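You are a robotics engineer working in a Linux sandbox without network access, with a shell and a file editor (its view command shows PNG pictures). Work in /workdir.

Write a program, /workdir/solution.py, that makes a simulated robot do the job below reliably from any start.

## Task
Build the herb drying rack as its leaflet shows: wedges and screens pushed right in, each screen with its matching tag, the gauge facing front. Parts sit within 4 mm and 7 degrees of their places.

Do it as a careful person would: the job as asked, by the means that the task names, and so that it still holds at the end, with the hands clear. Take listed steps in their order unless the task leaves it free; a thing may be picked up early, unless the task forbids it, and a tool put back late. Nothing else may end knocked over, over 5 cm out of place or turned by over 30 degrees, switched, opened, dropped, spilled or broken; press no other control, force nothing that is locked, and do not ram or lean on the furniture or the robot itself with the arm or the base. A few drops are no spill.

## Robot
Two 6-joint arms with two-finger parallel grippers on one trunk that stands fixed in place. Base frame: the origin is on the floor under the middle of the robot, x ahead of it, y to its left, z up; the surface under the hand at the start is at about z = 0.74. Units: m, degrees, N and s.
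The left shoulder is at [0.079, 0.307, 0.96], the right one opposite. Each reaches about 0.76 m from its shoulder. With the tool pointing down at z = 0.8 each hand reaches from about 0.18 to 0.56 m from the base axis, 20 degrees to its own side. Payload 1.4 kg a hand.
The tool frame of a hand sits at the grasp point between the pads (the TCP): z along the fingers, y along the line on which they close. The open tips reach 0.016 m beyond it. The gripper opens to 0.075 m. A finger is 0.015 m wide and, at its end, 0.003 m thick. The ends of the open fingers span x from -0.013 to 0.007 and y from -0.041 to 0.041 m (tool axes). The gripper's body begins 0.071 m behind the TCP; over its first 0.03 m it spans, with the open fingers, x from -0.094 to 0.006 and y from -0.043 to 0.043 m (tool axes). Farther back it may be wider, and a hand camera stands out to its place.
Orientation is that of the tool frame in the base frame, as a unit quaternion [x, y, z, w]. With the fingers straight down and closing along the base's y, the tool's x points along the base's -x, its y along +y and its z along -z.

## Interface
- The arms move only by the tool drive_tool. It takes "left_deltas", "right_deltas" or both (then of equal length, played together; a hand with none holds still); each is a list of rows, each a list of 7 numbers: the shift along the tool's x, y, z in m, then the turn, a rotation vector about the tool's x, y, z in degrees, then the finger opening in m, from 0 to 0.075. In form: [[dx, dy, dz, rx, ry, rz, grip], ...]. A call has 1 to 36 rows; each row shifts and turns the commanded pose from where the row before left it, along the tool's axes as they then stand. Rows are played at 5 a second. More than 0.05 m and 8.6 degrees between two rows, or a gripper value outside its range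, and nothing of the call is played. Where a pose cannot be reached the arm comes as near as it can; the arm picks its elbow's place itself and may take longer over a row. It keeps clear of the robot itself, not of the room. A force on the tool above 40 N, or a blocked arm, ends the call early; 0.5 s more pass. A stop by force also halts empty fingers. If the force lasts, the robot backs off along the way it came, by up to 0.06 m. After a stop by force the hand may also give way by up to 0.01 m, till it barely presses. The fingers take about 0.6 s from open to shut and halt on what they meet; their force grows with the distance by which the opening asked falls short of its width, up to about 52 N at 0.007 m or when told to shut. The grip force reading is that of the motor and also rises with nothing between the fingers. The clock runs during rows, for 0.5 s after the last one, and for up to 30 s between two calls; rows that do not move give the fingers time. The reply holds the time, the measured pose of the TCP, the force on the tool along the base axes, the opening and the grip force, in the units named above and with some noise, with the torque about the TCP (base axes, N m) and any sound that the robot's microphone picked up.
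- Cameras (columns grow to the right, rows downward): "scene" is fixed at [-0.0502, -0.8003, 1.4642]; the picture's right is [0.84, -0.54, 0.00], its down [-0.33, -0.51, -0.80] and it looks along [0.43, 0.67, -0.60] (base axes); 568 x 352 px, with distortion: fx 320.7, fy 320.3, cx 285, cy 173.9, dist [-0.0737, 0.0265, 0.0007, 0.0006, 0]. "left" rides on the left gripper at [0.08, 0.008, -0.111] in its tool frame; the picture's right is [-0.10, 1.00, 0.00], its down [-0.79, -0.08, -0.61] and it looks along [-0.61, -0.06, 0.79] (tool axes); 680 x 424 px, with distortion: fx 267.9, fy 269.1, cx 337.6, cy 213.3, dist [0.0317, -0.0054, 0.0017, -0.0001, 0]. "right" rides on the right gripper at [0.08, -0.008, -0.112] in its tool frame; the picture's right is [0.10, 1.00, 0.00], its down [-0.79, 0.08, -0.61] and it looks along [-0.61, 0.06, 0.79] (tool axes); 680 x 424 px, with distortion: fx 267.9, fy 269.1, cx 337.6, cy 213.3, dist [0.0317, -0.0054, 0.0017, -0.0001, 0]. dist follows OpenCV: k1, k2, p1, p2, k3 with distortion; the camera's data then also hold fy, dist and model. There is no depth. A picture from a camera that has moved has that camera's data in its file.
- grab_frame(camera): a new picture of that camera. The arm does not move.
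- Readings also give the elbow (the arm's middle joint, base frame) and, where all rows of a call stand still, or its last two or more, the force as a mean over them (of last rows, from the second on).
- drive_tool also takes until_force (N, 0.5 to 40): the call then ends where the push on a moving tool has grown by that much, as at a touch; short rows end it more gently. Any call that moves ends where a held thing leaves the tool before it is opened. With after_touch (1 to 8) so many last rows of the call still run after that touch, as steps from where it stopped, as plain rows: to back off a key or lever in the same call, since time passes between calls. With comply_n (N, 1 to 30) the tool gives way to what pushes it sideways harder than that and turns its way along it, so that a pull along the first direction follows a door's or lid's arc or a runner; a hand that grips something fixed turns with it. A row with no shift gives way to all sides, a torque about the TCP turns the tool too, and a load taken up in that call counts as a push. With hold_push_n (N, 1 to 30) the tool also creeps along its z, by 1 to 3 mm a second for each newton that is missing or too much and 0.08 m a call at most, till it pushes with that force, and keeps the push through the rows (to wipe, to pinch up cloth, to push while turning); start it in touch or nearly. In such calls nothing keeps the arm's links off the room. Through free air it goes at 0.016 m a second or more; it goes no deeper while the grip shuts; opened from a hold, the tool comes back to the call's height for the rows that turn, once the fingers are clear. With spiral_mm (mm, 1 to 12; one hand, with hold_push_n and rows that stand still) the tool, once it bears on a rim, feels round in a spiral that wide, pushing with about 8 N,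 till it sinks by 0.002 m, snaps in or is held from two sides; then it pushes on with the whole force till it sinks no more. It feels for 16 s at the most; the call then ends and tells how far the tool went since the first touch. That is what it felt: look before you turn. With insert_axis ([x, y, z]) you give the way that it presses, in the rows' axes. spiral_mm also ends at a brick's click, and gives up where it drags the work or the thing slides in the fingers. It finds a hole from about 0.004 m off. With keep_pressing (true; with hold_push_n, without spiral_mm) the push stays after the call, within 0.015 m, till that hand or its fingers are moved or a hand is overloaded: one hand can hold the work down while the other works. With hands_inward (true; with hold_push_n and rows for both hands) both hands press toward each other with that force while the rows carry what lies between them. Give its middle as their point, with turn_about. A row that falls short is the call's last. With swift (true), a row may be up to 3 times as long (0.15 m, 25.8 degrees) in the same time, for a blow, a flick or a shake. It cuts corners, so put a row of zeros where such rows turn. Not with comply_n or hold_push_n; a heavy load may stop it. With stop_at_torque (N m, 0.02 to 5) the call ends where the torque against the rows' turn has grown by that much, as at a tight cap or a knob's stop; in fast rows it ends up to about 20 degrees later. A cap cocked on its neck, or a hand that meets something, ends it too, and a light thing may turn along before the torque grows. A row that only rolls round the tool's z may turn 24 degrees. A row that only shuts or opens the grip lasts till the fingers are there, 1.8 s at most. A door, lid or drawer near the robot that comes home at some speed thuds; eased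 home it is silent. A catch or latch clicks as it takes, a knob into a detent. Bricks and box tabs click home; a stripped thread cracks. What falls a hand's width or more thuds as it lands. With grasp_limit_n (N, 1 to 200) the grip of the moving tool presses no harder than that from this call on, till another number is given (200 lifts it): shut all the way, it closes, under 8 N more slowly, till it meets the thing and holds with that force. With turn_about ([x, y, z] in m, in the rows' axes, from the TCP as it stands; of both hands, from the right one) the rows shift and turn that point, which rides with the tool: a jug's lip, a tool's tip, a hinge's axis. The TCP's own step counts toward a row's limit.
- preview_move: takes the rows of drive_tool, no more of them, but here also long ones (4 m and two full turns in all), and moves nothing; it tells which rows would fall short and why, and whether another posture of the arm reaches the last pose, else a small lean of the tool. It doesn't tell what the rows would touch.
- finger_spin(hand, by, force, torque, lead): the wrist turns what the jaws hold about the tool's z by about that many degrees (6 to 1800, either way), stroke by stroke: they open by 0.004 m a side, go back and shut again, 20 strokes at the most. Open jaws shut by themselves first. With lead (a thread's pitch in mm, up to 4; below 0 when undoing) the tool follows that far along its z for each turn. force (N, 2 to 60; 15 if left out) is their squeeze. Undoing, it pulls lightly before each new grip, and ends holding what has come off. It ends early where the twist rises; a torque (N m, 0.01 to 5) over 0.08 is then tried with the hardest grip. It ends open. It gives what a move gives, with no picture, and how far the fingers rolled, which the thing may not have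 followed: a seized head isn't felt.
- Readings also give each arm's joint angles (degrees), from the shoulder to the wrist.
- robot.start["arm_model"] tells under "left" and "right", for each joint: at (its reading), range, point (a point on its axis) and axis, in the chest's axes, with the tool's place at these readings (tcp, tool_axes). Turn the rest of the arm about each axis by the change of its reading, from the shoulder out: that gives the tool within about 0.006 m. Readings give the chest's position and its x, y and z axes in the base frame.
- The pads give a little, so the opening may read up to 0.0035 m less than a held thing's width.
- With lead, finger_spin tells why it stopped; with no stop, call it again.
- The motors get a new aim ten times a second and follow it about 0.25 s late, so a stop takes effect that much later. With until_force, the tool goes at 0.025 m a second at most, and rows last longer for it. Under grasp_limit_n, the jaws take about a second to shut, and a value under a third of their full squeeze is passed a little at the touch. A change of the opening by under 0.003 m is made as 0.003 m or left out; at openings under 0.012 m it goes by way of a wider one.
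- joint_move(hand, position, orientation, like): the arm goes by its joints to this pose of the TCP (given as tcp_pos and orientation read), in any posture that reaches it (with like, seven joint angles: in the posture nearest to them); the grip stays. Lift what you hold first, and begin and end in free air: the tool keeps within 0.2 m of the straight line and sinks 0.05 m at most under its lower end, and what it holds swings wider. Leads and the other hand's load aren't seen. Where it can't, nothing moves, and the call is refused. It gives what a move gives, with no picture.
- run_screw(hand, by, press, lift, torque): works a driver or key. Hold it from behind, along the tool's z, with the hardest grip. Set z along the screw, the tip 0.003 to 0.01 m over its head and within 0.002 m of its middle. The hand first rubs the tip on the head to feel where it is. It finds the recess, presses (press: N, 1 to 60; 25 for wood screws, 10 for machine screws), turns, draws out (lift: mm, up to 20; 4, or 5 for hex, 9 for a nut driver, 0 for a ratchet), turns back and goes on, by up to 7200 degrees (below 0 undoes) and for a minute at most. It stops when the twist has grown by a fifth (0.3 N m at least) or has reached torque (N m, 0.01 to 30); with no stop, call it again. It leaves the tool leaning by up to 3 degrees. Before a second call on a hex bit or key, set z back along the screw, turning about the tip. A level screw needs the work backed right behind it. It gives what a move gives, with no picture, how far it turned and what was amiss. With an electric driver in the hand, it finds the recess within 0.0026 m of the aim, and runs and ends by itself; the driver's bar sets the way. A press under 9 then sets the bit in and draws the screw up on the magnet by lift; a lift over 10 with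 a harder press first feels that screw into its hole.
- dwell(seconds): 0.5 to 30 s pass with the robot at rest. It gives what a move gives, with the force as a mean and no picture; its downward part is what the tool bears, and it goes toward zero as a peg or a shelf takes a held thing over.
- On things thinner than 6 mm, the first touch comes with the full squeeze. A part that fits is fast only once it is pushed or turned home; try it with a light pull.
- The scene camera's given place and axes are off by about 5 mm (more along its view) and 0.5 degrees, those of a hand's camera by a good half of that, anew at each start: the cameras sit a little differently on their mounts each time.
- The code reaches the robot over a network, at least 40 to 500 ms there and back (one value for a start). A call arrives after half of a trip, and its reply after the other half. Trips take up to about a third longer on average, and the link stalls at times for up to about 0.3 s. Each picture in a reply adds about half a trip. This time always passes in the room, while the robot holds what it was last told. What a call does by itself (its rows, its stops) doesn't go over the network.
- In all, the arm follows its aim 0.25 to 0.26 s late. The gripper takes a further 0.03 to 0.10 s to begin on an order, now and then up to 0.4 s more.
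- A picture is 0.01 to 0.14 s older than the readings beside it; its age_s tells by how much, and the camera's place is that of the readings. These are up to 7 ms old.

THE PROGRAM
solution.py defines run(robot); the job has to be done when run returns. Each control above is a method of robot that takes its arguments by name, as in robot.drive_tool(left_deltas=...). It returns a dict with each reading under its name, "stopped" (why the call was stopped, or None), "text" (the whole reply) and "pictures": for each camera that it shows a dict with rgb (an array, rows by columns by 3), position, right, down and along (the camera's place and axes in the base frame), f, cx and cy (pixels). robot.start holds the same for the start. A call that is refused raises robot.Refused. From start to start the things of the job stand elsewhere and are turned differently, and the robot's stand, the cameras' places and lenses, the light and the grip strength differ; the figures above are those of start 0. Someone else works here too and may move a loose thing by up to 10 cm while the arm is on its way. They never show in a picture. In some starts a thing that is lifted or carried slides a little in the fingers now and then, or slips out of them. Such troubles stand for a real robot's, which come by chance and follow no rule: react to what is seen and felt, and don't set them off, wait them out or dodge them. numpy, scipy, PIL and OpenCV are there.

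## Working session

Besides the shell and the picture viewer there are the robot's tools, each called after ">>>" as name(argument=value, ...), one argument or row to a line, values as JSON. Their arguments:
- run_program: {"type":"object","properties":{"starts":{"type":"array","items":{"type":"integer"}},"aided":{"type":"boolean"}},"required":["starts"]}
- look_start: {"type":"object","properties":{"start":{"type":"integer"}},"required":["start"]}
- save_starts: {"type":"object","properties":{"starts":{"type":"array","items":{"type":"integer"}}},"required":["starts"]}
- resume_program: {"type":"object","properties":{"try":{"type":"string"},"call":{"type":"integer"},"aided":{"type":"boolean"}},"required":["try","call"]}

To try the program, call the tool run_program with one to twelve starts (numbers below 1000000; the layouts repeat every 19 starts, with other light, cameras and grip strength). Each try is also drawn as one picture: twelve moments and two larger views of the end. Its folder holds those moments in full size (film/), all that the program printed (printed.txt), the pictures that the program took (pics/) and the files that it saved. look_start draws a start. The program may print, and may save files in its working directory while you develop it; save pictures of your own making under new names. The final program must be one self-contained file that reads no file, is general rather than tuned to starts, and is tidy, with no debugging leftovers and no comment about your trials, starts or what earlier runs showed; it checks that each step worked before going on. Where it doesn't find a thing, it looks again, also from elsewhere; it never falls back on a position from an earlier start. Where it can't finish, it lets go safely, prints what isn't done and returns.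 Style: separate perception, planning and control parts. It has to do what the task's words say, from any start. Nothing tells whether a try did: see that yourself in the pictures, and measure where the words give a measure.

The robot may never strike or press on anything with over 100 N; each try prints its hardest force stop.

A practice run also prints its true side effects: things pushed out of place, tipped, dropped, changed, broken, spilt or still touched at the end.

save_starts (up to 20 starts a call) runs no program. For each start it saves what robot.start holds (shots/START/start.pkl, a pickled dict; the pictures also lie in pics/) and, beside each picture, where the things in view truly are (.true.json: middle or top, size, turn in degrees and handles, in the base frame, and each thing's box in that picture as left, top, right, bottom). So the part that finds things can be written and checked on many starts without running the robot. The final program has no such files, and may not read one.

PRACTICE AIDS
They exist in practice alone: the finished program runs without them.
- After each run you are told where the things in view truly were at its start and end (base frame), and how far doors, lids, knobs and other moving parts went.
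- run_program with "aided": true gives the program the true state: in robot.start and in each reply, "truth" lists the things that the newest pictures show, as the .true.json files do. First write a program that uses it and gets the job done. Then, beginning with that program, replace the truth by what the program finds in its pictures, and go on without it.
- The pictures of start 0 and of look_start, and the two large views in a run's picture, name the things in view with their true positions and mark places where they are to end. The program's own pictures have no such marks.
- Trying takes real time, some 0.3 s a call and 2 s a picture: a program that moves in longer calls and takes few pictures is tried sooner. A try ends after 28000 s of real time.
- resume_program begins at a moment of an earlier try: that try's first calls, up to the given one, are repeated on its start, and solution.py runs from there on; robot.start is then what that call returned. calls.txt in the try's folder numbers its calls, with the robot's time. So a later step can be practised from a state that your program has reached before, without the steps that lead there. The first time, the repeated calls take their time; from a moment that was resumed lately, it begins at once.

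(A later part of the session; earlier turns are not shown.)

```bash
cd /workdir && ls && wc -l src/*.py dev/*.py && cat build.py && cat src/00_head.py src/10_geometry.py src/20_shapes.py
```

```text
build.py
dev
pics
runs
shots
solution.py
src
start0
tab.py
tab.txt
v
    27 src/00_head.py
   142 src/10_geometry.py
   261 src/20_shapes.py
    97 src/25_parts.py
   151 src/30_arm.py
   158 src/40_estimate.py
   253 src/42_picture.py
   267 src/44_world.py
   134 src/46_find.py
   201 src/50_space.py
    77 src/54_views.py
   103 src/60_control.py
   127 src/70_scout.py
    14 dev/data.py
    41 dev/explib.py
    25 dev/h1.py
    88 dev/hooks.py
    39 dev/k1.py
    34 dev/k2.py
    24 dev/kin.py
    32 dev/kin2.py
    97 dev/lib0.py
    12 dev/m1.py
    18 dev/m2.py
    23 dev/m3.py
     8 dev/m4.py
    17 dev/m5.py
   164 dev/meas.py
    47 dev/mmodel.py
    35 dev/r1.py
    27 dev/run_data.py
     6 dev/run_survey.py
    32 dev/s1.py
     6 dev/sh.py
    18 dev/show.py
  1996 dev/sol.py
    38 dev/survey1.py
    60 dev/survey2.py
    10 dev/t1.py
     8 dev/t10.py
    10 dev/t2.py
    28 dev/t3.py
    25 dev/t4.py
    26 dev/t5.py
    12 dev/t6.py
    12 dev/t7.py
    30 dev/t8.py
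    20 dev/t9.py
    18 dev/vis.py
  5098 total
"""python3 build.py [dev files...] : concatenates src (and dev add-ons) into solution.py"""
import sys,glob
def build(extra=(),out='/workdir/solution.py'):
    s=''.join(open(f).read() for f in sorted(glob.glob('/workdir/src/*.py'))).rstrip()+'\n'
    for f in extra: s+='\n\n'+(open(f).read() if f.endswith('.py') else f+'\n')
    open(out,'w').write(s)
if __name__=='__main__':
    build(sys.argv[1:]); build((),'/workdir/dev/sol.py')
"""Builds the herb drying rack with a two-armed robot.

The file has these parts, each using only those before it:

  Geometry     poses, boxes and lines of sight
  Parts        the shapes of the kit, how each part can be held, and where it belongs
  Arms         kinematics, bulk and the ways in which a light arm differs from its readings
  Perception   one estimate of the arms' errors and all poses, fitted to edges in the pictures
  Planning     clearances, paths, camera views, grips and regrips
  Control      moving the arms and fingers, and pushing
  Task         the steps of the leaflet, each checked before the next

All poses are kept in the frame of the work board: its origin is the middle of the board's top,
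x points away from the robot, y to the robot's left and z up.
"""

import itertools
from dataclasses import dataclass, field
from functools import cached_property

import cv2
import numpy as np
from scipy.sparse.csgraph import dijkstra
from scipy.spatial import ConvexHull
from scipy.spatial.transform import Rotation


# ==================================================================================================
# Geometry.  Poses are 4 x 4 matrices, lengths are in metres, angles in radians.  A twist is a small
# shift followed by a rotation vector.  Most functions also take stacks of their arguments.
# ==================================================================================================

MM = 1e-3
DEG = np.pi / 180
X, Y, Z = np.eye(3)


def unit(v):
    return v / np.maximum(np.linalg.norm(v, axis=-1, keepdims=True), 1e-12)


def length(v):
    return np.linalg.norm(v, axis=-1)


def make_pose(position=(0.0, 0.0, 0.0), rotation=np.eye(3)):
    position, rotation = np.asarray(position, float), np.asarray(rotation, float)
    pose = np.zeros(np.broadcast_shapes(position.shape[:-1], rotation.shape[:-2]) + (4, 4))
    pose[..., :3, :3], pose[..., :3, 3], pose[..., 3, 3] = rotation, position, 1.0
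    return pose


def shift_mm(x=0.0, y=0.0, z=0.0):
    return make_pose(np.array([x, y, z], float) * MM)


def rotation_of(vector):
    vector = np.array(vector, float)
    return Rotation.from_rotvec(vector.reshape(-1, 3)).as_matrix().reshape(vector.shape[:-1] + (3, 3))


def turn(axis, angle):
    """The pose that turns by an angle about X, Y or Z."""
    i = int(np.argmax(axis))
    j, k = (i + 1) % 3, (i + 2) % 3
    pose = np.zeros(np.shape(angle) + (4, 4))
    pose[..., i, i] = pose[..., 3, 3] = 1.0
    pose[..., j, j] = pose[..., k, k] = np.cos(angle)
    pose[..., k, j] = np.sin(angle)
    pose[..., j, k] = -pose[..., k, j]
    return pose


def invert(pose):
    back = np.swapaxes(pose[..., :3, :3], -1, -2)
    return make_pose(-(back @ pose[..., :3, 3:])[..., 0], back)


def transform(pose, points):
    """Carries points (n x 3) by a pose, or by each pose of a stack."""
    return points @ np.swapaxes(pose[..., :3, :3], -1, -2) + pose[..., None, :3, 3]


def place_of(pose, point):
    return pose[..., :3, :3] @ point + pose[..., :3, 3]


def shifted(pose, offset):
    return make_pose(offset) @ pose


def twist_pose(twist):
    twist = np.asarray(twist, float)
    return make_pose(twist[..., :3], rotation_of(twist[..., 3:]))


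def pose_twist(pose):
    vector = Rotation.from_matrix(pose[..., :3, :3].reshape(-1, 3, 3)).as_rotvec()
    return np.concatenate([pose[..., :3, 3], vector.reshape(pose.shape[:-2] + (3,))], -1)


def adjoint(pose):
    """Turns a twist in a pose's own axes into one in the axes that the pose is given in."""
    matrix = np.zeros((6, 6))
    matrix[:3, :3] = matrix[3:, 3:] = pose[:3, :3]
    matrix[:3, 3:] = np.cross(pose[:3, 3], pose[:3, :3].T).T
    return matrix


def gap_between(first, second):
    """The distance and the angle between two poses."""
    twist = pose_twist(invert(first) @ second)
    return length(twist[..., :3]), length(twist[..., 3:])


def blend(first, second, fractions):
    """Poses on the straight, evenly turning way from one pose to another."""
    return first @ twist_pose(np.asarray(fractions)[:, None] * pose_twist(invert(first) @ second))


def aligning(source, target):
    """The smallest rotation that takes one unit vector to another."""
    axis = np.cross(source, target)
    if length(axis) < 1e-9:
        axis = np.cross(source, X if abs(source[0]) < 0.9 else Y) * 1e-9
    return rotation_of(unit(axis) * np.arctan2(length(axis), source @ target))


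def box_corners(boxes):
    return boxes[..., np.array(list(itertools.product((0, 3), repeat=3))) + np.arange(3)].reshape(-1, 3)


def box_distance(points, boxes):
    """Signed distance from each point to each box; a box is its lowest and its highest corner."""
    beyond = np.abs(points[..., None, :] - (boxes[:, :3] + boxes[:, 3:]) / 2) - (boxes[:, 3:] - boxes[:, :3]) / 2
    outside = np.maximum(beyond, 0)
    deepest = np.maximum(np.maximum(beyond[..., 0], beyond[..., 1]), beyond[..., 2])
    return np.sqrt(np.einsum("...i,...i->...", outside, outside)) + np.minimum(deepest, 0)


def boxes_hide(eye, points, boxes):
    """Whether any box lies on the line of sight from the eye to each point."""
    sight = points - eye
    inverse = 1 / np.where(np.abs(sight) < 1e-12, 1e-12, sight)
    enter, leave = np.zeros((len(points), len(boxes))), np.ones((len(points), len(boxes)))
    for axis in range(3):
        low = np.outer(inverse[:, axis], boxes[:, axis] - eye[axis])
        high = np.outer(inverse[:, axis], boxes[:, axis + 3] - eye[axis])
        enter, leave = np.maximum(enter, np.minimum(low, high)), np.minimum(leave, np.maximum(low, high))
    return (enter < leave).any(1)


def hull_hides(eye, points, planes):
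    """The same for a convex solid, given by the equations of its faces."""
    rate = (points - eye) @ planes[:, :3].T
    crossing = -(planes[:, :3] @ eye + planes[:, 3]) / np.where(np.abs(rate) < 1e-12, 1e-12, rate)
    enter = np.where(rate < 0, crossing, 0).max(1, initial=0)
    leave = np.where(rate >= 0, crossing, 1).min(1, initial=1)
    return enter < leave


def spheres_hide(eye, points, centres, radii):
    sight = points - eye
    reach = length(sight)[:, None]
    along = np.clip(sight @ (centres - eye).T / reach, 0, reach)
    return (length(centres - eye) ** 2 - 2 * along * (sight @ (centres - eye).T) / reach + along ** 2
            < radii ** 2).any(1)


# ==================================================================================================
# Parts.  Shapes are unions of boxes, written in millimetres.
# ==================================================================================================

def block(x, y, z, paint=None):
    """A box.  Each of x, y and z is a span, or a width about zero."""
    spans = [sorted(s) if np.ndim(s) else (-s / 2, s / 2) for s in (x, y, z)]
    return np.array(spans, float).T.ravel() * MM, paint


def about(middle, width):
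    return middle - width / 2, middle + width / 2


def hollowed(solid, *holes):
    """The boxes that remain of a box when holes are cut from it."""
    pieces = [solid[0]]
    for hole, _ in holes:
        kept = []
        for piece in pieces:
            if (piece[:3] >= hole[3:]).any() or (piece[3:] <= hole[:3]).any():
                kept.append(piece)
                continue
            piece = piece.copy()
            for axis in (2, 1, 0):
                for near, far, sign in ((axis, axis + 3, 1), (axis + 3, axis, -1)):
                    if sign * piece[near] < sign * hole[near]:
                        kept.append(piece.copy())
                        kept[-1][far] = piece[near] = hole[near]
        pieces = kept
    return [(piece, solid[1]) for piece in pieces]


def sphere_directions(count):
    height = 1 - (2 * np.arange(count) + 1) / count
    angle = np.arange(count) * np.pi * (3 - np.sqrt(5))
    return np.column_stack([np.sqrt(1 - height ** 2) * np.cos(angle), np.sqrt(1 - height ** 2) * np.sin(angle), height])


VIEW_DIRECTIONS = sphere_directions(200).astype(np.float32)


@dataclass
class Samples:
    """Points on a shape: on its edges (way = tangent, label = line) or its faces (label = paint)."""
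    points: np.ndarray
    outward: np.ndarray
    ways: np.ndarray
    labels: np.ndarray

    def __len__(self):
        return len(self.points)

    def __getitem__(self, chosen):
        return Samples(self.points[chosen], self.outward[chosen], self.ways[chosen], self.labels[chosen])

    @staticmethod
    def joined(groups):
        return Samples(*(np.concatenate([getattr(g, name) for g in groups])
                         for name in ("points", "outward", "ways", "labels")))

    def moved(self, pose):
        rotation = pose[:3, :3].T
        return Samples(transform(pose, self.points), self.outward @ rotation, self.ways @ rotation, self.labels)

    def thinned(self, count):
        return self[np.random.default_rng(0).permutation(len(self))[:count]]

    def lifted(self):
        """The points, moved just clear of the surface for tests of visibility."""
        return self.points + 0.4 * MM * self.outward


def line_samples(start, end, outward, label, spacing):
    count = max(1, int(round(length(end - start) / spacing)))
    points = start + np.outer((np.arange(count) + 0.5) / count, end - start)
    return Samples(points, np.tile(outward, (count, 1)), np.tile(unit(end - start), (count, 1)), np.full(count, label))


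class Shape:
    """A union of boxes.  Round things have boxes for their bulk, but edges and faces of their own."""

    def __init__(self, blocks, spacing=2.5, bulk=(), round_edges=(), round_faces=()):
        self.drawn = np.array([box for box, _ in blocks])
        self.paints = [paint for _, paint in blocks]
        self.boxes = np.array([box for box, _ in [*blocks, *bulk]])
        self.bounds = np.concatenate([self.boxes[:, :3].min(0), self.boxes[:, 3:].max(0)])[None]
        self.centre = (self.bounds[0, :3] + self.bounds[0, 3:]) / 2
        self.radius = length(self.bounds[0, 3:] - self.centre)
        self.small = self.radius < 50 * MM
        self.spacing = spacing * MM
        self.round_edges, self.round_faces = round_edges, round_faces

    @cached_property
    def corners(self):
        boxes = self.drawn if self.round_edges else self.boxes
        points = np.vstack([box_corners(boxes), *(edges.points for edges in self.round_edges)])
        return points[ConvexHull(points).vertices]

    @cached_property
    def mass_centre(self):
        volumes = np.prod(self.boxes[:, 3:] - self.boxes[:, :3], axis=1)
        return volumes @ (self.boxes[:, :3] + self.boxes[:, 3:]) / 2 / volumes.sum()

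    @cached_property
    def rests(self):
        """The ways in which the shape can lie: its pose on the plane z = 0 with its weight over the
        origin, and the angle by which it can lean before it tips."""
        result = []
        for plane in np.unique(ConvexHull(self.corners).equations.round(4), axis=0):
            pose = make_pose(rotation=aligning(unit(plane[:3]), -Z)) @ make_pose(-self.mass_centre)
            points = transform(pose, self.corners)
            height = -points[:, 2].min()
            footing = ConvexHull(points[points[:, 2] < 0.1 * MM - height, :2], qhull_options="QJ")
            steadiness = np.arctan2(-footing.equations[:, 2].max(), height)
            if steadiness > 4 * DEG and all(gap_between(pose, other)[1] > 3 * DEG for other, _ in result):
                result.append((shifted(pose, height * Z), steadiness))
        return result

    def _paint_at(self, points):
        """A number for the paint of the box round each point; 0 in free air."""
        inside = box_distance(points, self.drawn) < 0
        numbers = np.array([self.paints.index(paint) + 1 for paint in self.paints])
        return np.where(inside.any(1), numbers[inside.argmax(1)], 0)

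    @cached_property
    def edges(self):
        """Samples of the creases, outlines and paint borders."""
        lines, seen = {}, set()
        groups = []
        for box, axis, first, second in itertools.product(self.drawn, range(3), (0, 3), (0, 3)):
            u, v = (axis + 1) % 3, (axis + 2) % 3
            start = box[:3].copy()
            start[u], start[v] = box[u + first], box[v + second]
            end = start.copy()
            end[axis] = box[axis + 3]
            label = lines.setdefault((axis, round(start[u], 5), round(start[v], 5)), len(lines))
            line = line_samples(start, end, np.zeros(3), label, self.spacing)
            quadrants = np.array([a * np.eye(3)[u] + b * np.eye(3)[v] for a in (1, -1) for b in (1, -1)])
            paints = np.array([self._paint_at(line.points + 0.1 * MM * q) for q in quadrants]).T
            filled = (paints > 0).sum(1)
            border = (filled == 2) & (paints.max(1) != np.where(paints > 0, paints, 99).min(1))
            line.outward = np.sign((paints == 0) @ quadrants)
            keys = [(label, int(place // self.spacing)) for place in line.points[:, axis]]
            keep = ((filled % 2 == 1) | border) & np.array([key not in seen for key in keys])
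            seen.update(itertools.compress(keys, keep))
            groups.append(line[keep])
        return Samples.joined([*groups, *self.round_edges])

    @cached_property
    def faces(self):
        """Samples of the free faces."""
        groups = []
        for (box, paint), axis, side in itertools.product(zip(self.drawn, self.paints), range(3), (0, 3)):
            counts = np.maximum(1, np.round((box[3:] - box[:3]) / (1.5 * self.spacing))).astype(int)
            ticks = [box[a] + (np.arange(n) + 0.5) / n * (box[a + 3] - box[a]) for a, n in enumerate(counts)]
            ticks[axis] = [box[axis + side]]
            points = np.array(list(itertools.product(*ticks)))
            normals = np.tile(np.eye(3)[axis] * (1 if side else -1), (len(points), 1))
            face = Samples(points, normals, normals, np.full(len(points), paint or "", dtype="U16"))
            groups.append(face[box_distance(face.lifted(), self.boxes).min(1) > 0])
        return Samples.joined([*groups, *self.round_faces])

    @cached_property
    def probes(self):
        """Points that stand for the shape when it is carried past others."""
        return np.vstack([self.corners[::1 + len(self.corners) // 50], self.edges.thinned(140).points])

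    @cached_property
    def sketch(self):
        """A few edge and face samples, each with a table of the directions that it is seen from."""
        result = []
        for samples in (self.edges.thinned(300), self.faces[self.faces.labels != ""].thinned(160)):
            seen = [~boxes_hide(self.centre + 2 * direction, samples.lifted(), self.boxes)
                    for direction in VIEW_DIRECTIONS]
            result.append((samples, np.array(seen)))
        return result


BOARD_THICKNESS = 12
BASE_TOP = 26                   # heights over the board
BAR_UNDERSIDE = BASE_TOP + 178
BAR_TOP = BAR_UNDERSIDE + 16
FIRST_RUNNER = BASE_TOP + 22
RUNNER_PITCH = 38
FRAME_OFFSET = 72
BASE_PLACE = shift_mm(75, 0, 0)
HERBS = ("nettle", "calendula", "lavender", "chamomile")       # from the bottom up


def board_shape():
    return Shape([block(330, 860, (-BOARD_THICKNESS, 0), "teal"),
                  block(about(90, 90), about(365, 90), (0, 22), "pine"),
                  block(about(-115, 20), about(365, 104), (0, 16), "pine"),
                  block(about(-45, 20), about(365, 104), (0, 16), "pine"),
                  block(about(80, 28), about(-395, 28), (0, 18), "pine")], spacing=5)


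def base_shape():
    slots = [block(74, about(side * FRAME_OFFSET, 10.8), (6, 30)) for side in (1, -1)]
    return Shape(hollowed(block(120, 190, (0, BASE_TOP), "walnut"), *slots), spacing=3)


def frame_shape():
    """A side frame: the origin is under its foot, the runners point along y."""
    blocks = [block(100, 17.4, (0, 12), "pine"), block(100, 7.6, (164, 178), "pine"),
              block(70, 8, (-18, 0), "pine")]
    blocks += hollowed(block(30, 8, (178, 213), "pine"), block(7.6, 20, (193.5, 204.2)))
    blocks += [block((side * 34, side * 50), 7.6, (12, 164), "pine") for side in (1, -1)]
    for level in 16 + RUNNER_PITCH * np.arange(4):
        blocks += [block(92, (3.8, 13), (level, level + 6), "pine"), block(68, 7.6, (level, level + 15), "pine")]
    return Shape(blocks, spacing=3)


def bar_shape():
    slots = [block(32, about(side * FRAME_OFFSET, 10), 40) for side in (1, -1)]
    return Shape(hollowed(block(48, 196, (0, 16), "cherry"), *slots, block(11.8, 11.8, 40)))


def wedge_shape():
    """A wedge: the pin points along x."""
    return Shape([block((-18.5, -5.5), 14, (0, 24), "red"), block((-5.5, 16), 6, (0.3, 7.8), "red")],
                 spacing=1.5, bulk=[block((16, 18.5), 4, (1, 5))])


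def screen_shape(herb):
    """A screen: the handle points along -x."""
    tray = hollowed(block((-34, 67.2), 132, (0, 12), "pine"), block((-35, 61.2), 120, 40))
    socket = hollowed(block((-57, -40), about(44, 26), (0, 16), "brass"), block(about(-48.8, 7), about(44, 15), (3, 20)))
    front = [block((-40, -34), 151.6, (0, 16), herb), block((-68, -40), 14.6, (0.5, 15.5), herb)]
    bed = Shape([block((-34, 61.2), 120, (0, 9), herb + " bed")]).faces
    return Shape(front + tray + socket, bulk=[block((-34, 61.2), 120, (0, 9))], round_faces=[bed[bed.outward[:, 2] > 0]])


def tag_shape(herb):
    """A tag: its face looks along -x."""
    return Shape([block(4, 36, (12, 28), herb), block(3.9, 12, (0, 12), herb)], spacing=1.5)


def gauge_shape():
    """The gauge: its dial looks along -x."""
    middle, radius, depth = 40, 22, 14
    angles = np.arange(0, 360, 5) * DEG
    spokes = np.column_stack([0 * angles, np.cos(angles), np.sin(angles)])
    tangents = np.cross(X, spokes)
    arcs = np.arange(len(angles)) // 9
    edges = [Samples((middle * Z + x * X + r * spokes) * MM, out * spokes + np.sign(x) * X, tangents, 1000 * number + arcs)
             for number, (x, r, out) in enumerate(((-6.8, 21.8, 1), (6.8, 21.8, 1), (-7.1, 19.4, 0)), 1)]
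    faces = []
    for side in (-1, 1):
        hub = np.array([side * depth / 2, 0, middle]) * MM
        discs = np.vstack([hub + r * MM * spokes[::step] for r, step in ((5, 9), (10, 4), (15, 3))])
        normals = np.tile(side * X, (len(discs), 1))
        faces.append(Samples(discs, normals, normals, np.full(len(discs), "dial" if side < 0 else "brass")))
    faces.append(Samples((middle * Z + radius * spokes) * MM, spokes, spokes, np.full(len(spokes), "brass")))
    bulk = [block(depth, 2 * radius * np.cos(a), about(middle, 2 * radius * np.sin(a)))
            for a in np.array([15, 30, 45, 60, 75]) * DEG]
    return Shape([block(10, 10, (0, 13), "brass"), block(12, 20, (13, 20.5), "brass")],
                 spacing=1.5, bulk=bulk, round_edges=edges, round_faces=faces)
```

```bash
cd /workdir && cat src/25_parts.py src/30_arm.py src/40_estimate.py
```

```text
@dataclass
class Pinch:
    """A pair of faces to hold: their normal and distance, and spots between them, as x, y, z and cost."""
    normal: np.ndarray
    width: float
    spots: list


@dataclass(eq=False)
class Kind:
    """What is common to parts of one sort.  A part goes in along `way`, in its own axes, by `stroke`;
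    `tips` are its points that have to find the way in, and `push` is the force that drives it home."""
    name: str
    shape: Shape
    pinches: list
    way: np.ndarray
    stroke: float
    tips: list
    push: float
    symmetries: tuple = (np.eye(4),)
    level: bool = False


def frame_kind():
    spots = [(side * x, 0, z, cost) for side in (1, -1)
             for x, z, cost in ((42, 168, 0.1), (25, 171, 0.05), (42, 152, 0.1), (42, 114, 0.1))]
    pinches = [Pinch(Y, 8, spots + [(0, 0, 171, 0), (0, 0, 186, 0.1)]), Pinch(X, 30, [(0, 0, 196, 0.5)])]
    pinches += [Pinch(X, 16, [(side * 42, 0, z, 0.4) for side in (1, -1) for z in (80, 118)])]
    return Kind("side frame", frame_shape(), pinches, -Z, 24 * MM, [(-35, 0, -18), (35, 0, -18)], 20)


def bar_kind():
    pinches = [Pinch(X, 48, [(0, y, 8, abs(y) / 300) for y in (-45, -22, 0, 22, 45)]),
               Pinch(Z, 16, [(x, y, 8, 0.2 + abs(y) / 300) for x in (-15, 15) for y in (-40, 0, 40)])]
    flips = tuple(shift_mm(z=8) @ turn(axis, np.pi) @ shift_mm(z=-8) for axis in (X, Y, Z))
    return Kind("top bar", bar_shape(), pinches, -Z, 41 * MM, [(0, -FRAME_OFFSET, 0), (0, FRAME_OFFSET, 0)], 20,
                symmetries=(np.eye(4), *flips))


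def wedge_kind():
    pinches = [Pinch(X, 13, [(-12, 0, 18, 0), (-12, 0, 15, 0)]), Pinch(Y, 14, [(-12, 0, 16, 0), (-12, 0, 10, 0)]),
               Pinch(Z, 24, [(-12, 0, 12, 0.1)])]
    return Kind("wedge", wedge_shape(), pinches, X, 29 * MM, [(17, 0, 4), (-5, 0, 4)], 20)


def screen_kind(herb):
    pinches = [Pinch(Y, 14.6, [(x, 0, z, cost) for x, cost in ((-51, 0), (-56, 0.03), (-61, 0.12)) for z in (8, 10)])]
    return Kind(herb + " screen", screen_shape(herb), pinches, X, 108 * MM, [(67, -66, 0), (67, 66, 0)], 15, level=True)


def tag_kind(herb):
    pinches = [Pinch(Y, 36, [(0, 0, 20, 0), (0, 0, 23, 0.05)]),
               Pinch(X, 4, [(0, y, 21, abs(y) / 200) for y in (-11, 0, 11)])]
    return Kind(herb + " tag", tag_shape(herb), pinches, -Z, 17 * MM, [(0, -6, 0), (0, 6, 0)], 12)


def gauge_kind():
    pinches = [Pinch(Y, 44, [(0, 0, 40, 0)]), Pinch(X, 14, [(0, 0, 40, 0), (0, 0, 52, 0.05), (0, 12, 44, 0.1), (0, -12, 44, 0.1)])]
    return Kind("gauge", gauge_shape(), pinches, -Z, 19 * MM, [(0, -5, 0), (0, 5, 0)], 15)


@dataclass(eq=False)
class Seat:
    """A part's place in the rack: its pose on the base, the seats of the parts that hold it, and
    the part once it is there."""
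    name: str
    kind: Kind
    nominal: np.ndarray
    holders: tuple = ()
    part: object = None


def leaflet_seats():
    """The seats in the order of the leaflet's steps."""
    frame, wedge = frame_kind(), wedge_kind()
    frames = (Seat("right frame", frame, shift_mm(0, -FRAME_OFFSET, BASE_TOP)),
              Seat("left frame", frame, shift_mm(0, FRAME_OFFSET, BASE_TOP) @ turn(Z, np.pi)))
    bar = Seat("top bar", bar_kind(), shift_mm(z=BAR_UNDERSIDE), frames)
    seats = [*frames, bar]
    for side, seat in zip(("right", "left"), frames):
        pinned = seat.nominal @ shift_mm(0, -1.5, BAR_TOP - BASE_TOP) @ turn(Z, -np.pi / 2)
        seats.append(Seat(side + " wedge", wedge, pinned, (seat,)))
    for level, herb in enumerate(HERBS):
        screen = Seat(herb + " screen", screen_kind(herb), shift_mm(-16, 0, FIRST_RUNNER + level * RUNNER_PITCH), frames)
        seats += [screen, Seat(herb + " tag", tag_kind(herb), screen.nominal @ shift_mm(-48.7, 44, 4), (screen,))]
    return [*seats, Seat("gauge", gauge_kind(), shift_mm(z=BAR_TOP - 13), (bar,))]


# Where the board's own holders keep parts, as far as they do.
HOLDER_POSES = {
    "side frame": [shift_mm(90, 337, 22), shift_mm(90, 393, 22) @ turn(Z, np.pi)],
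    "nettle tag": [shift_mm(-115, 334, 5)], "calendula tag": [shift_mm(-115, 396, 5)],
    "lavender tag": [shift_mm(-45, 334, 5)], "chamomile tag": [shift_mm(-45, 396, 5)],
    "gauge": [shift_mm(80, -395, 5) @ turn(Z, quarter * np.pi / 2) for quarter in range(4)],
}


# ==================================================================================================
# Arms.  Joint angles are counted from the pose with the upper arm upright and the hand ahead, and
# poses are given from the point where the first joint's axis meets the height of the shoulder.
# ==================================================================================================

SIDES = ("left", "right")
ARM_ROOTS = {"left": shift_mm(60, 300, 960), "right": shift_mm(60, -300, 960)}
LINKS = np.array([[0, 0, 0], [20, 0, 0], [0, 0, 264], [245, 0, 60], [74, 0, 0], [0, 0, 0]]) * MM
JOINT_AXES = np.array([Z, Y, Y, Y, Z, X])
JOINT_LIMITS = np.array([[-148, 148], [-88, 118], [-88, 85], [-88, 88], [-88, 88], [-118, 118]]) * DEG
WRIST_TO_TOOL = shift_mm(166.3, 0, -44.1) @ turn(Y, np.pi / 2)
FULL_OPENING = 75 * MM


def link_poses(joints):
    """The poses of the six links and of the tool."""
    pose, poses = np.eye(4), []
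    for i in range(6):
        pose = pose @ make_pose(LINKS[i]) @ turn(JOINT_AXES[i], joints[..., i])
        poses.append(pose)
    return np.stack([*poses, pose @ WRIST_TO_TOOL], -3)


def tool_pose(joints):
    return link_poses(joints)[..., 6, :, :]


def solve_joints(tool):
    """The joint angles for a tool pose; the elbow is straight where the pose is out of reach."""
    wrist = tool @ invert(WRIST_TO_TOOL)
    place = wrist[..., :3, 3]
    heading = np.arctan2(place[..., 1], place[..., 0])
    m = turn(Z, -heading) @ wrist
    swing = np.arcsin(np.clip(m[..., 1, 0], -1, 1))
    dip = np.arctan2(-m[..., 2, 0], m[..., 0, 0])
    roll = np.arctan2(-m[..., 1, 2], m[..., 1, 1])
    out = length(place[..., :2]) - LINKS[1, 0] - LINKS[4, 0] * np.cos(dip)
    up = place[..., 2] + LINKS[4, 0] * np.sin(dip)
    upper, fore = length(LINKS[2]), length(LINKS[3])
    bend = np.arccos(np.clip((out ** 2 + up ** 2 - upper ** 2 - fore ** 2) / (2 * upper * fore), -1, 1))
    shoulder = np.arctan2(out, up) - np.arctan2(fore * np.sin(bend), upper + fore * np.cos(bend))
    elbow = bend - np.arctan2(LINKS[3, 0], LINKS[3, 2])
    return np.stack([heading, shoulder, elbow, dip - shoulder - elbow, swing, roll], -1)


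def joint_room(joints):
    """How far the joints are from their stops and the elbow from being stretched."""
    stops = np.minimum(joints - JOINT_LIMITS[:, 0], JOINT_LIMITS[:, 1] - joints).min(-1)
    return np.minimum(stops, (joints[..., 2] + np.arctan2(LINKS[3, 0], LINKS[3, 2])) / 2 - 4 * DEG)


def joint_twists(poses):
    """The twist of the tool, about the arm's root, for a turn of each joint."""
    axes = (poses[..., :6, :3, :3] @ JOINT_AXES[:, :, None])[..., 0]
    return np.concatenate([np.cross(poses[..., :6, :3, 3], axes), axes], -1)


LINK_MASSES = np.array([0, 1.0, 0.9, 0.45, 0.4, 0.6])
LINK_MIDDLES = np.array([[0, 0, 0], [0, 0, 132], [122, 0, 30], [37, 0, 20], [0, 0, 0], [76, 0, -4]]) * MM


def gravity_torques(poses):
    middles = (poses[..., :6, :3, :3] @ LINK_MIDDLES[:, :, None])[..., 0] + poses[..., :6, :3, 3]
    twists = joint_twists(poses)
    rises = twists[..., :, None, 2] + np.cross(twists[..., :, None, 3:], middles[..., None, :, :])[..., 2]
    return -9.81 * (np.triu(rises) @ LINK_MASSES)


# A joint's true angle differs from its reading by an offset, by sag under the torque that it bears,
# by backlash and by a remainder that changes from posture to posture.  These are the terms' usual
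# sizes and spreads, six to a row.
JOINT_ERROR_USUAL = np.array([[0, 0, 0, 0, 0, 0], [0, 0.05, 0.01, 0.36, 0.6, 0.3],
                              [-0.09, 0, 0, 0.12, 0.1, 0], [0, 0, 0, 0, 0, 0]]).ravel() * DEG
JOINT_ERROR_SPREAD = np.array([[0.5, 0.6, 0.6, 1.8, 1.8, 1.8], [0, 0.04, 0.04, 0.15, 0.25, 0.3],
                               [0.04, 0, 0, 0.06, 0.06, 0.05], [0.05, 0.04, 0.04, 0.08, 0.08, 0.1]]).ravel() * DEG
ROOT_ERROR_USUAL = twist_pose([0, 0, -1.3 * MM, 0, -1.05 * DEG, 0])
ROOT_ERROR_SPREAD = np.array([4 * MM, 4 * MM, 2.5 * MM, 0.2 * DEG, 0.4 * DEG, 0.1 * DEG])
CAMERA_ERROR_SPREAD = np.array([2.5 * MM] * 3 + [0.7 * DEG] * 3)


def joint_error_factors(joints, heading_drift):
    """What the four rows of error terms are multiplied by; heading_drift is joint 1's last way."""
    torques = gravity_torques(link_poses(joints))
    slack = np.tanh(torques / 0.03)
    slack[..., 0] = heading_drift
    return np.stack([np.ones_like(torques), torques, slack, np.ones_like(torques)], -2)


# A finger's sections from the tip back, in the tool's axes: z, the back edge's x, and the thickness.
FINGER_SECTIONS = np.array([[16, -4, 2.5], [0, -19, 4.5], [-10, -28, 6.5], [-20, -38, 10], [-32, -50, 15.5],
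                            [-41, -63, 19.5], [-48, -80, 22], [-52, -96, 23], [-70, -96, 28]]) * MM
FINGER_FRONT = 7 * MM
HAND_BODY = block((-96, 8), 84, (-90, -61))[0]


def finger_corners(sections):
    """Corners of the finger on the side of +y, with the hand shut."""
    return np.array([(x, y, z) for z, back, thickness in sections
                     for x in (FINGER_FRONT, back) for y in (0, thickness)])


def finger_points():
    points = []
    for z in np.array([16, 12, 8, 4, 0, -5, -10, -16, -22, -29, -36, -43, -48, -52, -61, -70]) * MM:
        back, thickness = (np.interp(-z, -FINGER_SECTIONS[:, 0], FINGER_SECTIONS[:, i]) for i in (1, 2))
        count = min(2 + int((FINGER_FRONT - back) / (6 * MM)), 7)
        points += [(x, y, z) for x in np.linspace(FINGER_FRONT, back, count) for y in (0, thickness)]
        points += [(x, thickness / 2, z) for x in (FINGER_FRONT, back) if thickness > 8 * MM]
    return np.array(points)


FINGER_POINTS = finger_points()
FINGER_HULLS = [finger_corners(FINGER_SECTIONS[:4]), finger_corners(FINGER_SECTIONS[3:6]),
                finger_corners(FINGER_SECTIONS[5:])]


def sphere_row(start, end, count, radius):
    return np.column_stack([np.linspace(start, end, count), np.full(count, radius)]) * MM


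# Spheres that cover the rest of the arm, as x, y, z and radius, by the index of their link.
ARM_SPHERES = {
    0: sphere_row((0, 0, -75), (15, 0, 0), 3, 55),
    1: sphere_row((0, 0, 50), (0, 0, 264), 6, 45),
    2: sphere_row((10, 0, 50), (245, 0, 60), 8, 38),
    3: np.vstack([sphere_row((25, 0, 0), (50, 0, 5), 2, 36), sphere_row((74, 0, 47), (74, 0, 70), 2, 36)]),
    6: np.vstack([*(sphere_row((-86, y, -78), (-3, y, -78), 6, 13) for y in (-32, -11, 11, 32)),
                  sphere_row((-44, 0, -105), (-44, 0, -175), 5, 31), sphere_row((-83, -9, -97), (-83, 9, -97), 2, 16),
                  sphere_row((-10, 0, -121), (70, 0, -121), 9, 9), sphere_row((88, -9, -121), (88, 9, -121), 2, 17)]),
}
HAND_BODY_SPHERE = ARM_SPHERES[6][0, 3]
SPHERE_RADII = np.concatenate([spheres[:, 3] for spheres in ARM_SPHERES.values()])
SPHERE_LINKS = np.concatenate([np.full(len(spheres), link) for link, spheres in ARM_SPHERES.items()])


def sphere_centres(poses):
    return np.concatenate([transform(poses[..., link, :, :], spheres[:, :3])
                           for link, spheres in ARM_SPHERES.items()], -2)


def both_fingers(points, opening):
    """Points of one finger, placed on both fingers at an opening."""
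    one = points + opening / 2 * Y
    return np.vstack([one, one * (1, -1, 1)])


def aimed_tool(position, yaw=0.0, pitch=0.0, roll=0.0):
    """A tool pose.  With no turn the fingers point down, and pitch raises them toward +x."""
    return make_pose(position) @ turn(Z, yaw) @ turn(Y, np.pi - np.asarray(pitch)) @ turn(Z, roll)


# ==================================================================================================
# Perception: the estimate of where everything is
# ==================================================================================================

def spread(shift, angle):
    """Standard deviations of a twist, from millimetres and degrees: one number or three of each."""
    return np.concatenate([np.broadcast_to(shift, 3) * MM, np.broadcast_to(angle, 3) * DEG])


class Frame:
    """A pose that is estimated relative to a parent frame, or to the board if it has none."""
    slot = slice(0, 0)

    def __init__(self, parent, value):
        self.parent, self.value = parent, value

    @property
    def local(self):
        return self.value

    @property
    def pose(self):
        return self.local if self.parent is None else self.parent.pose @ self.local

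    def stepped(self, value, step):
        return value @ twist_pose(step)

    def own_jacobian(self):
        return adjoint(self.pose)

    def jacobian(self, size):
        """The twist of this frame about the board's origin for a change in each unknown."""
        matrix = np.zeros((6, size)) if self.parent is None else self.parent.jacobian(size)
        if self.slot.stop:
            matrix[:, self.slot] = self.own_jacobian()
        return matrix


class Body(Frame):
    """A frame with a shape.  It takes part in seeing and planning only while it is known."""

    def __init__(self, name, shape, parent=None, value=np.eye(4), known=True):
        super().__init__(parent, value)
        self.name, self.shape, self.known = name, shape, known

    @property
    def centre(self):
        return place_of(self.pose, self.shape.centre)


class Part(Body):
    """A loose part of the kit; seat is its place in the rack once it is there."""

    def __init__(self, kind):
        super().__init__(kind.name, kind.shape, known=False)
        self.kind, self.seat = kind, None


class Arm(Frame):
    """An arm.  As a frame it is the true pose of the tool, and its value is the joints' errors."""

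    def __init__(self, side, robot_frame):
        super().__init__(Frame(robot_frame, ARM_ROOTS[side] @ ROOT_ERROR_USUAL), JOINT_ERROR_USUAL)
        self.side = side
        self.camera = Frame(self, np.eye(4))
        self.joints = np.zeros(6)
        self.heading_drift = 0.0
        self.opening = FULL_OPENING

    def errors(self, joints):
        return (joint_error_factors(joints, self.heading_drift) * self.value.reshape(4, 6)).sum(-2)

    @property
    def true_joints(self):
        return self.joints + self.errors(self.joints)

    @property
    def local(self):
        return tool_pose(self.true_joints)

    def stepped(self, value, step):
        return value + step

    def own_jacobian(self):
        twists = joint_twists(link_poses(self.true_joints)).T
        factors = joint_error_factors(self.joints, self.heading_drift)
        return adjoint(self.parent.pose) @ np.tile(twists, 4) * factors.ravel()

    def links_at(self, joints):
        """The links' true poses when the joints read these angles."""
        return self.parent.pose @ link_poses(joints + self.errors(joints))

    def joints_for(self, tool):
        """The joint readings at which the tool truly has a pose."""
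        true = solve_joints(invert(self.parent.pose) @ tool)
        return true - self.errors(true - self.errors(true))


class Estimate:
    """The frames and the joint covariance of their errors: an iterated Kalman filter."""

    def __init__(self):
        self.frames, self.covariance = [], np.zeros((0, 0))

    @property
    def size(self):
        return len(self.covariance)

    def add(self, frame, spreads):
        frame.slot = slice(self.size, self.size + len(spreads))
        self.covariance = np.pad(self.covariance, (0, len(spreads)))
        self.covariance[frame.slot, frame.slot] = np.diag(spreads ** 2)
        self.frames.append(frame)
        return frame

    def loosen(self, frame, spreads, axes):
        """Adds uncertainty to a frame, with spreads given in the axes of some pose."""
        mapping = adjoint(invert(frame.pose) @ axes) * spreads
        self.covariance[frame.slot, frame.slot] += mapping @ mapping.T

    def reset(self, frame, parent, value, spreads, axes=None):
        """Gives a frame a new parent and pose, unrelated to its old one."""
        frame.parent, frame.value = parent, value
        self.covariance[frame.slot] = self.covariance[:, frame.slot] = 0
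        self.loosen(frame, spreads, frame.pose if axes is None else axes)

    def arm_moved(self, arm, joints):
        """Takes new joint readings; the posture-bound part of the arm's error fades with the move."""
        change = joints - arm.joints
        kept = np.exp(-length(change) / (25 * DEG))
        fading = slice(arm.slot.stop - 6, arm.slot.stop)
        self.covariance[fading] *= kept
        self.covariance[:, fading] *= kept
        self.covariance[fading, fading] += np.diag((1 - kept ** 2) * JOINT_ERROR_SPREAD[-6:] ** 2)
        arm.value = arm.value * np.repeat([1, 1, 1, kept], 6)
        arm.heading_drift = float(np.clip(arm.heading_drift + change[0] / (0.15 * DEG), -1, 1))
        arm.joints = joints

    def relative_jacobian(self, frame, other, axes=np.eye(4)):
        return adjoint(invert(axes)) @ (frame.jacobian(self.size) - other.jacobian(self.size))

    def relative_covariance(self, frame, other, axes):
        jacobian = self.relative_jacobian(frame, other, axes)
        return jacobian @ self.covariance @ jacobian.T

    def values(self):
        return [frame.value for frame in self.frames]

    def apply(self, values, correction):
        for frame, value in zip(self.frames, values):
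            frame.value = frame.stepped(value, correction[frame.slot])

    def narrowed(self, information):
        """The covariance after measurements with this information matrix."""
        result = np.linalg.solve(np.eye(self.size) + self.covariance @ information, self.covariance)
        return (result + result.T) / 2
```

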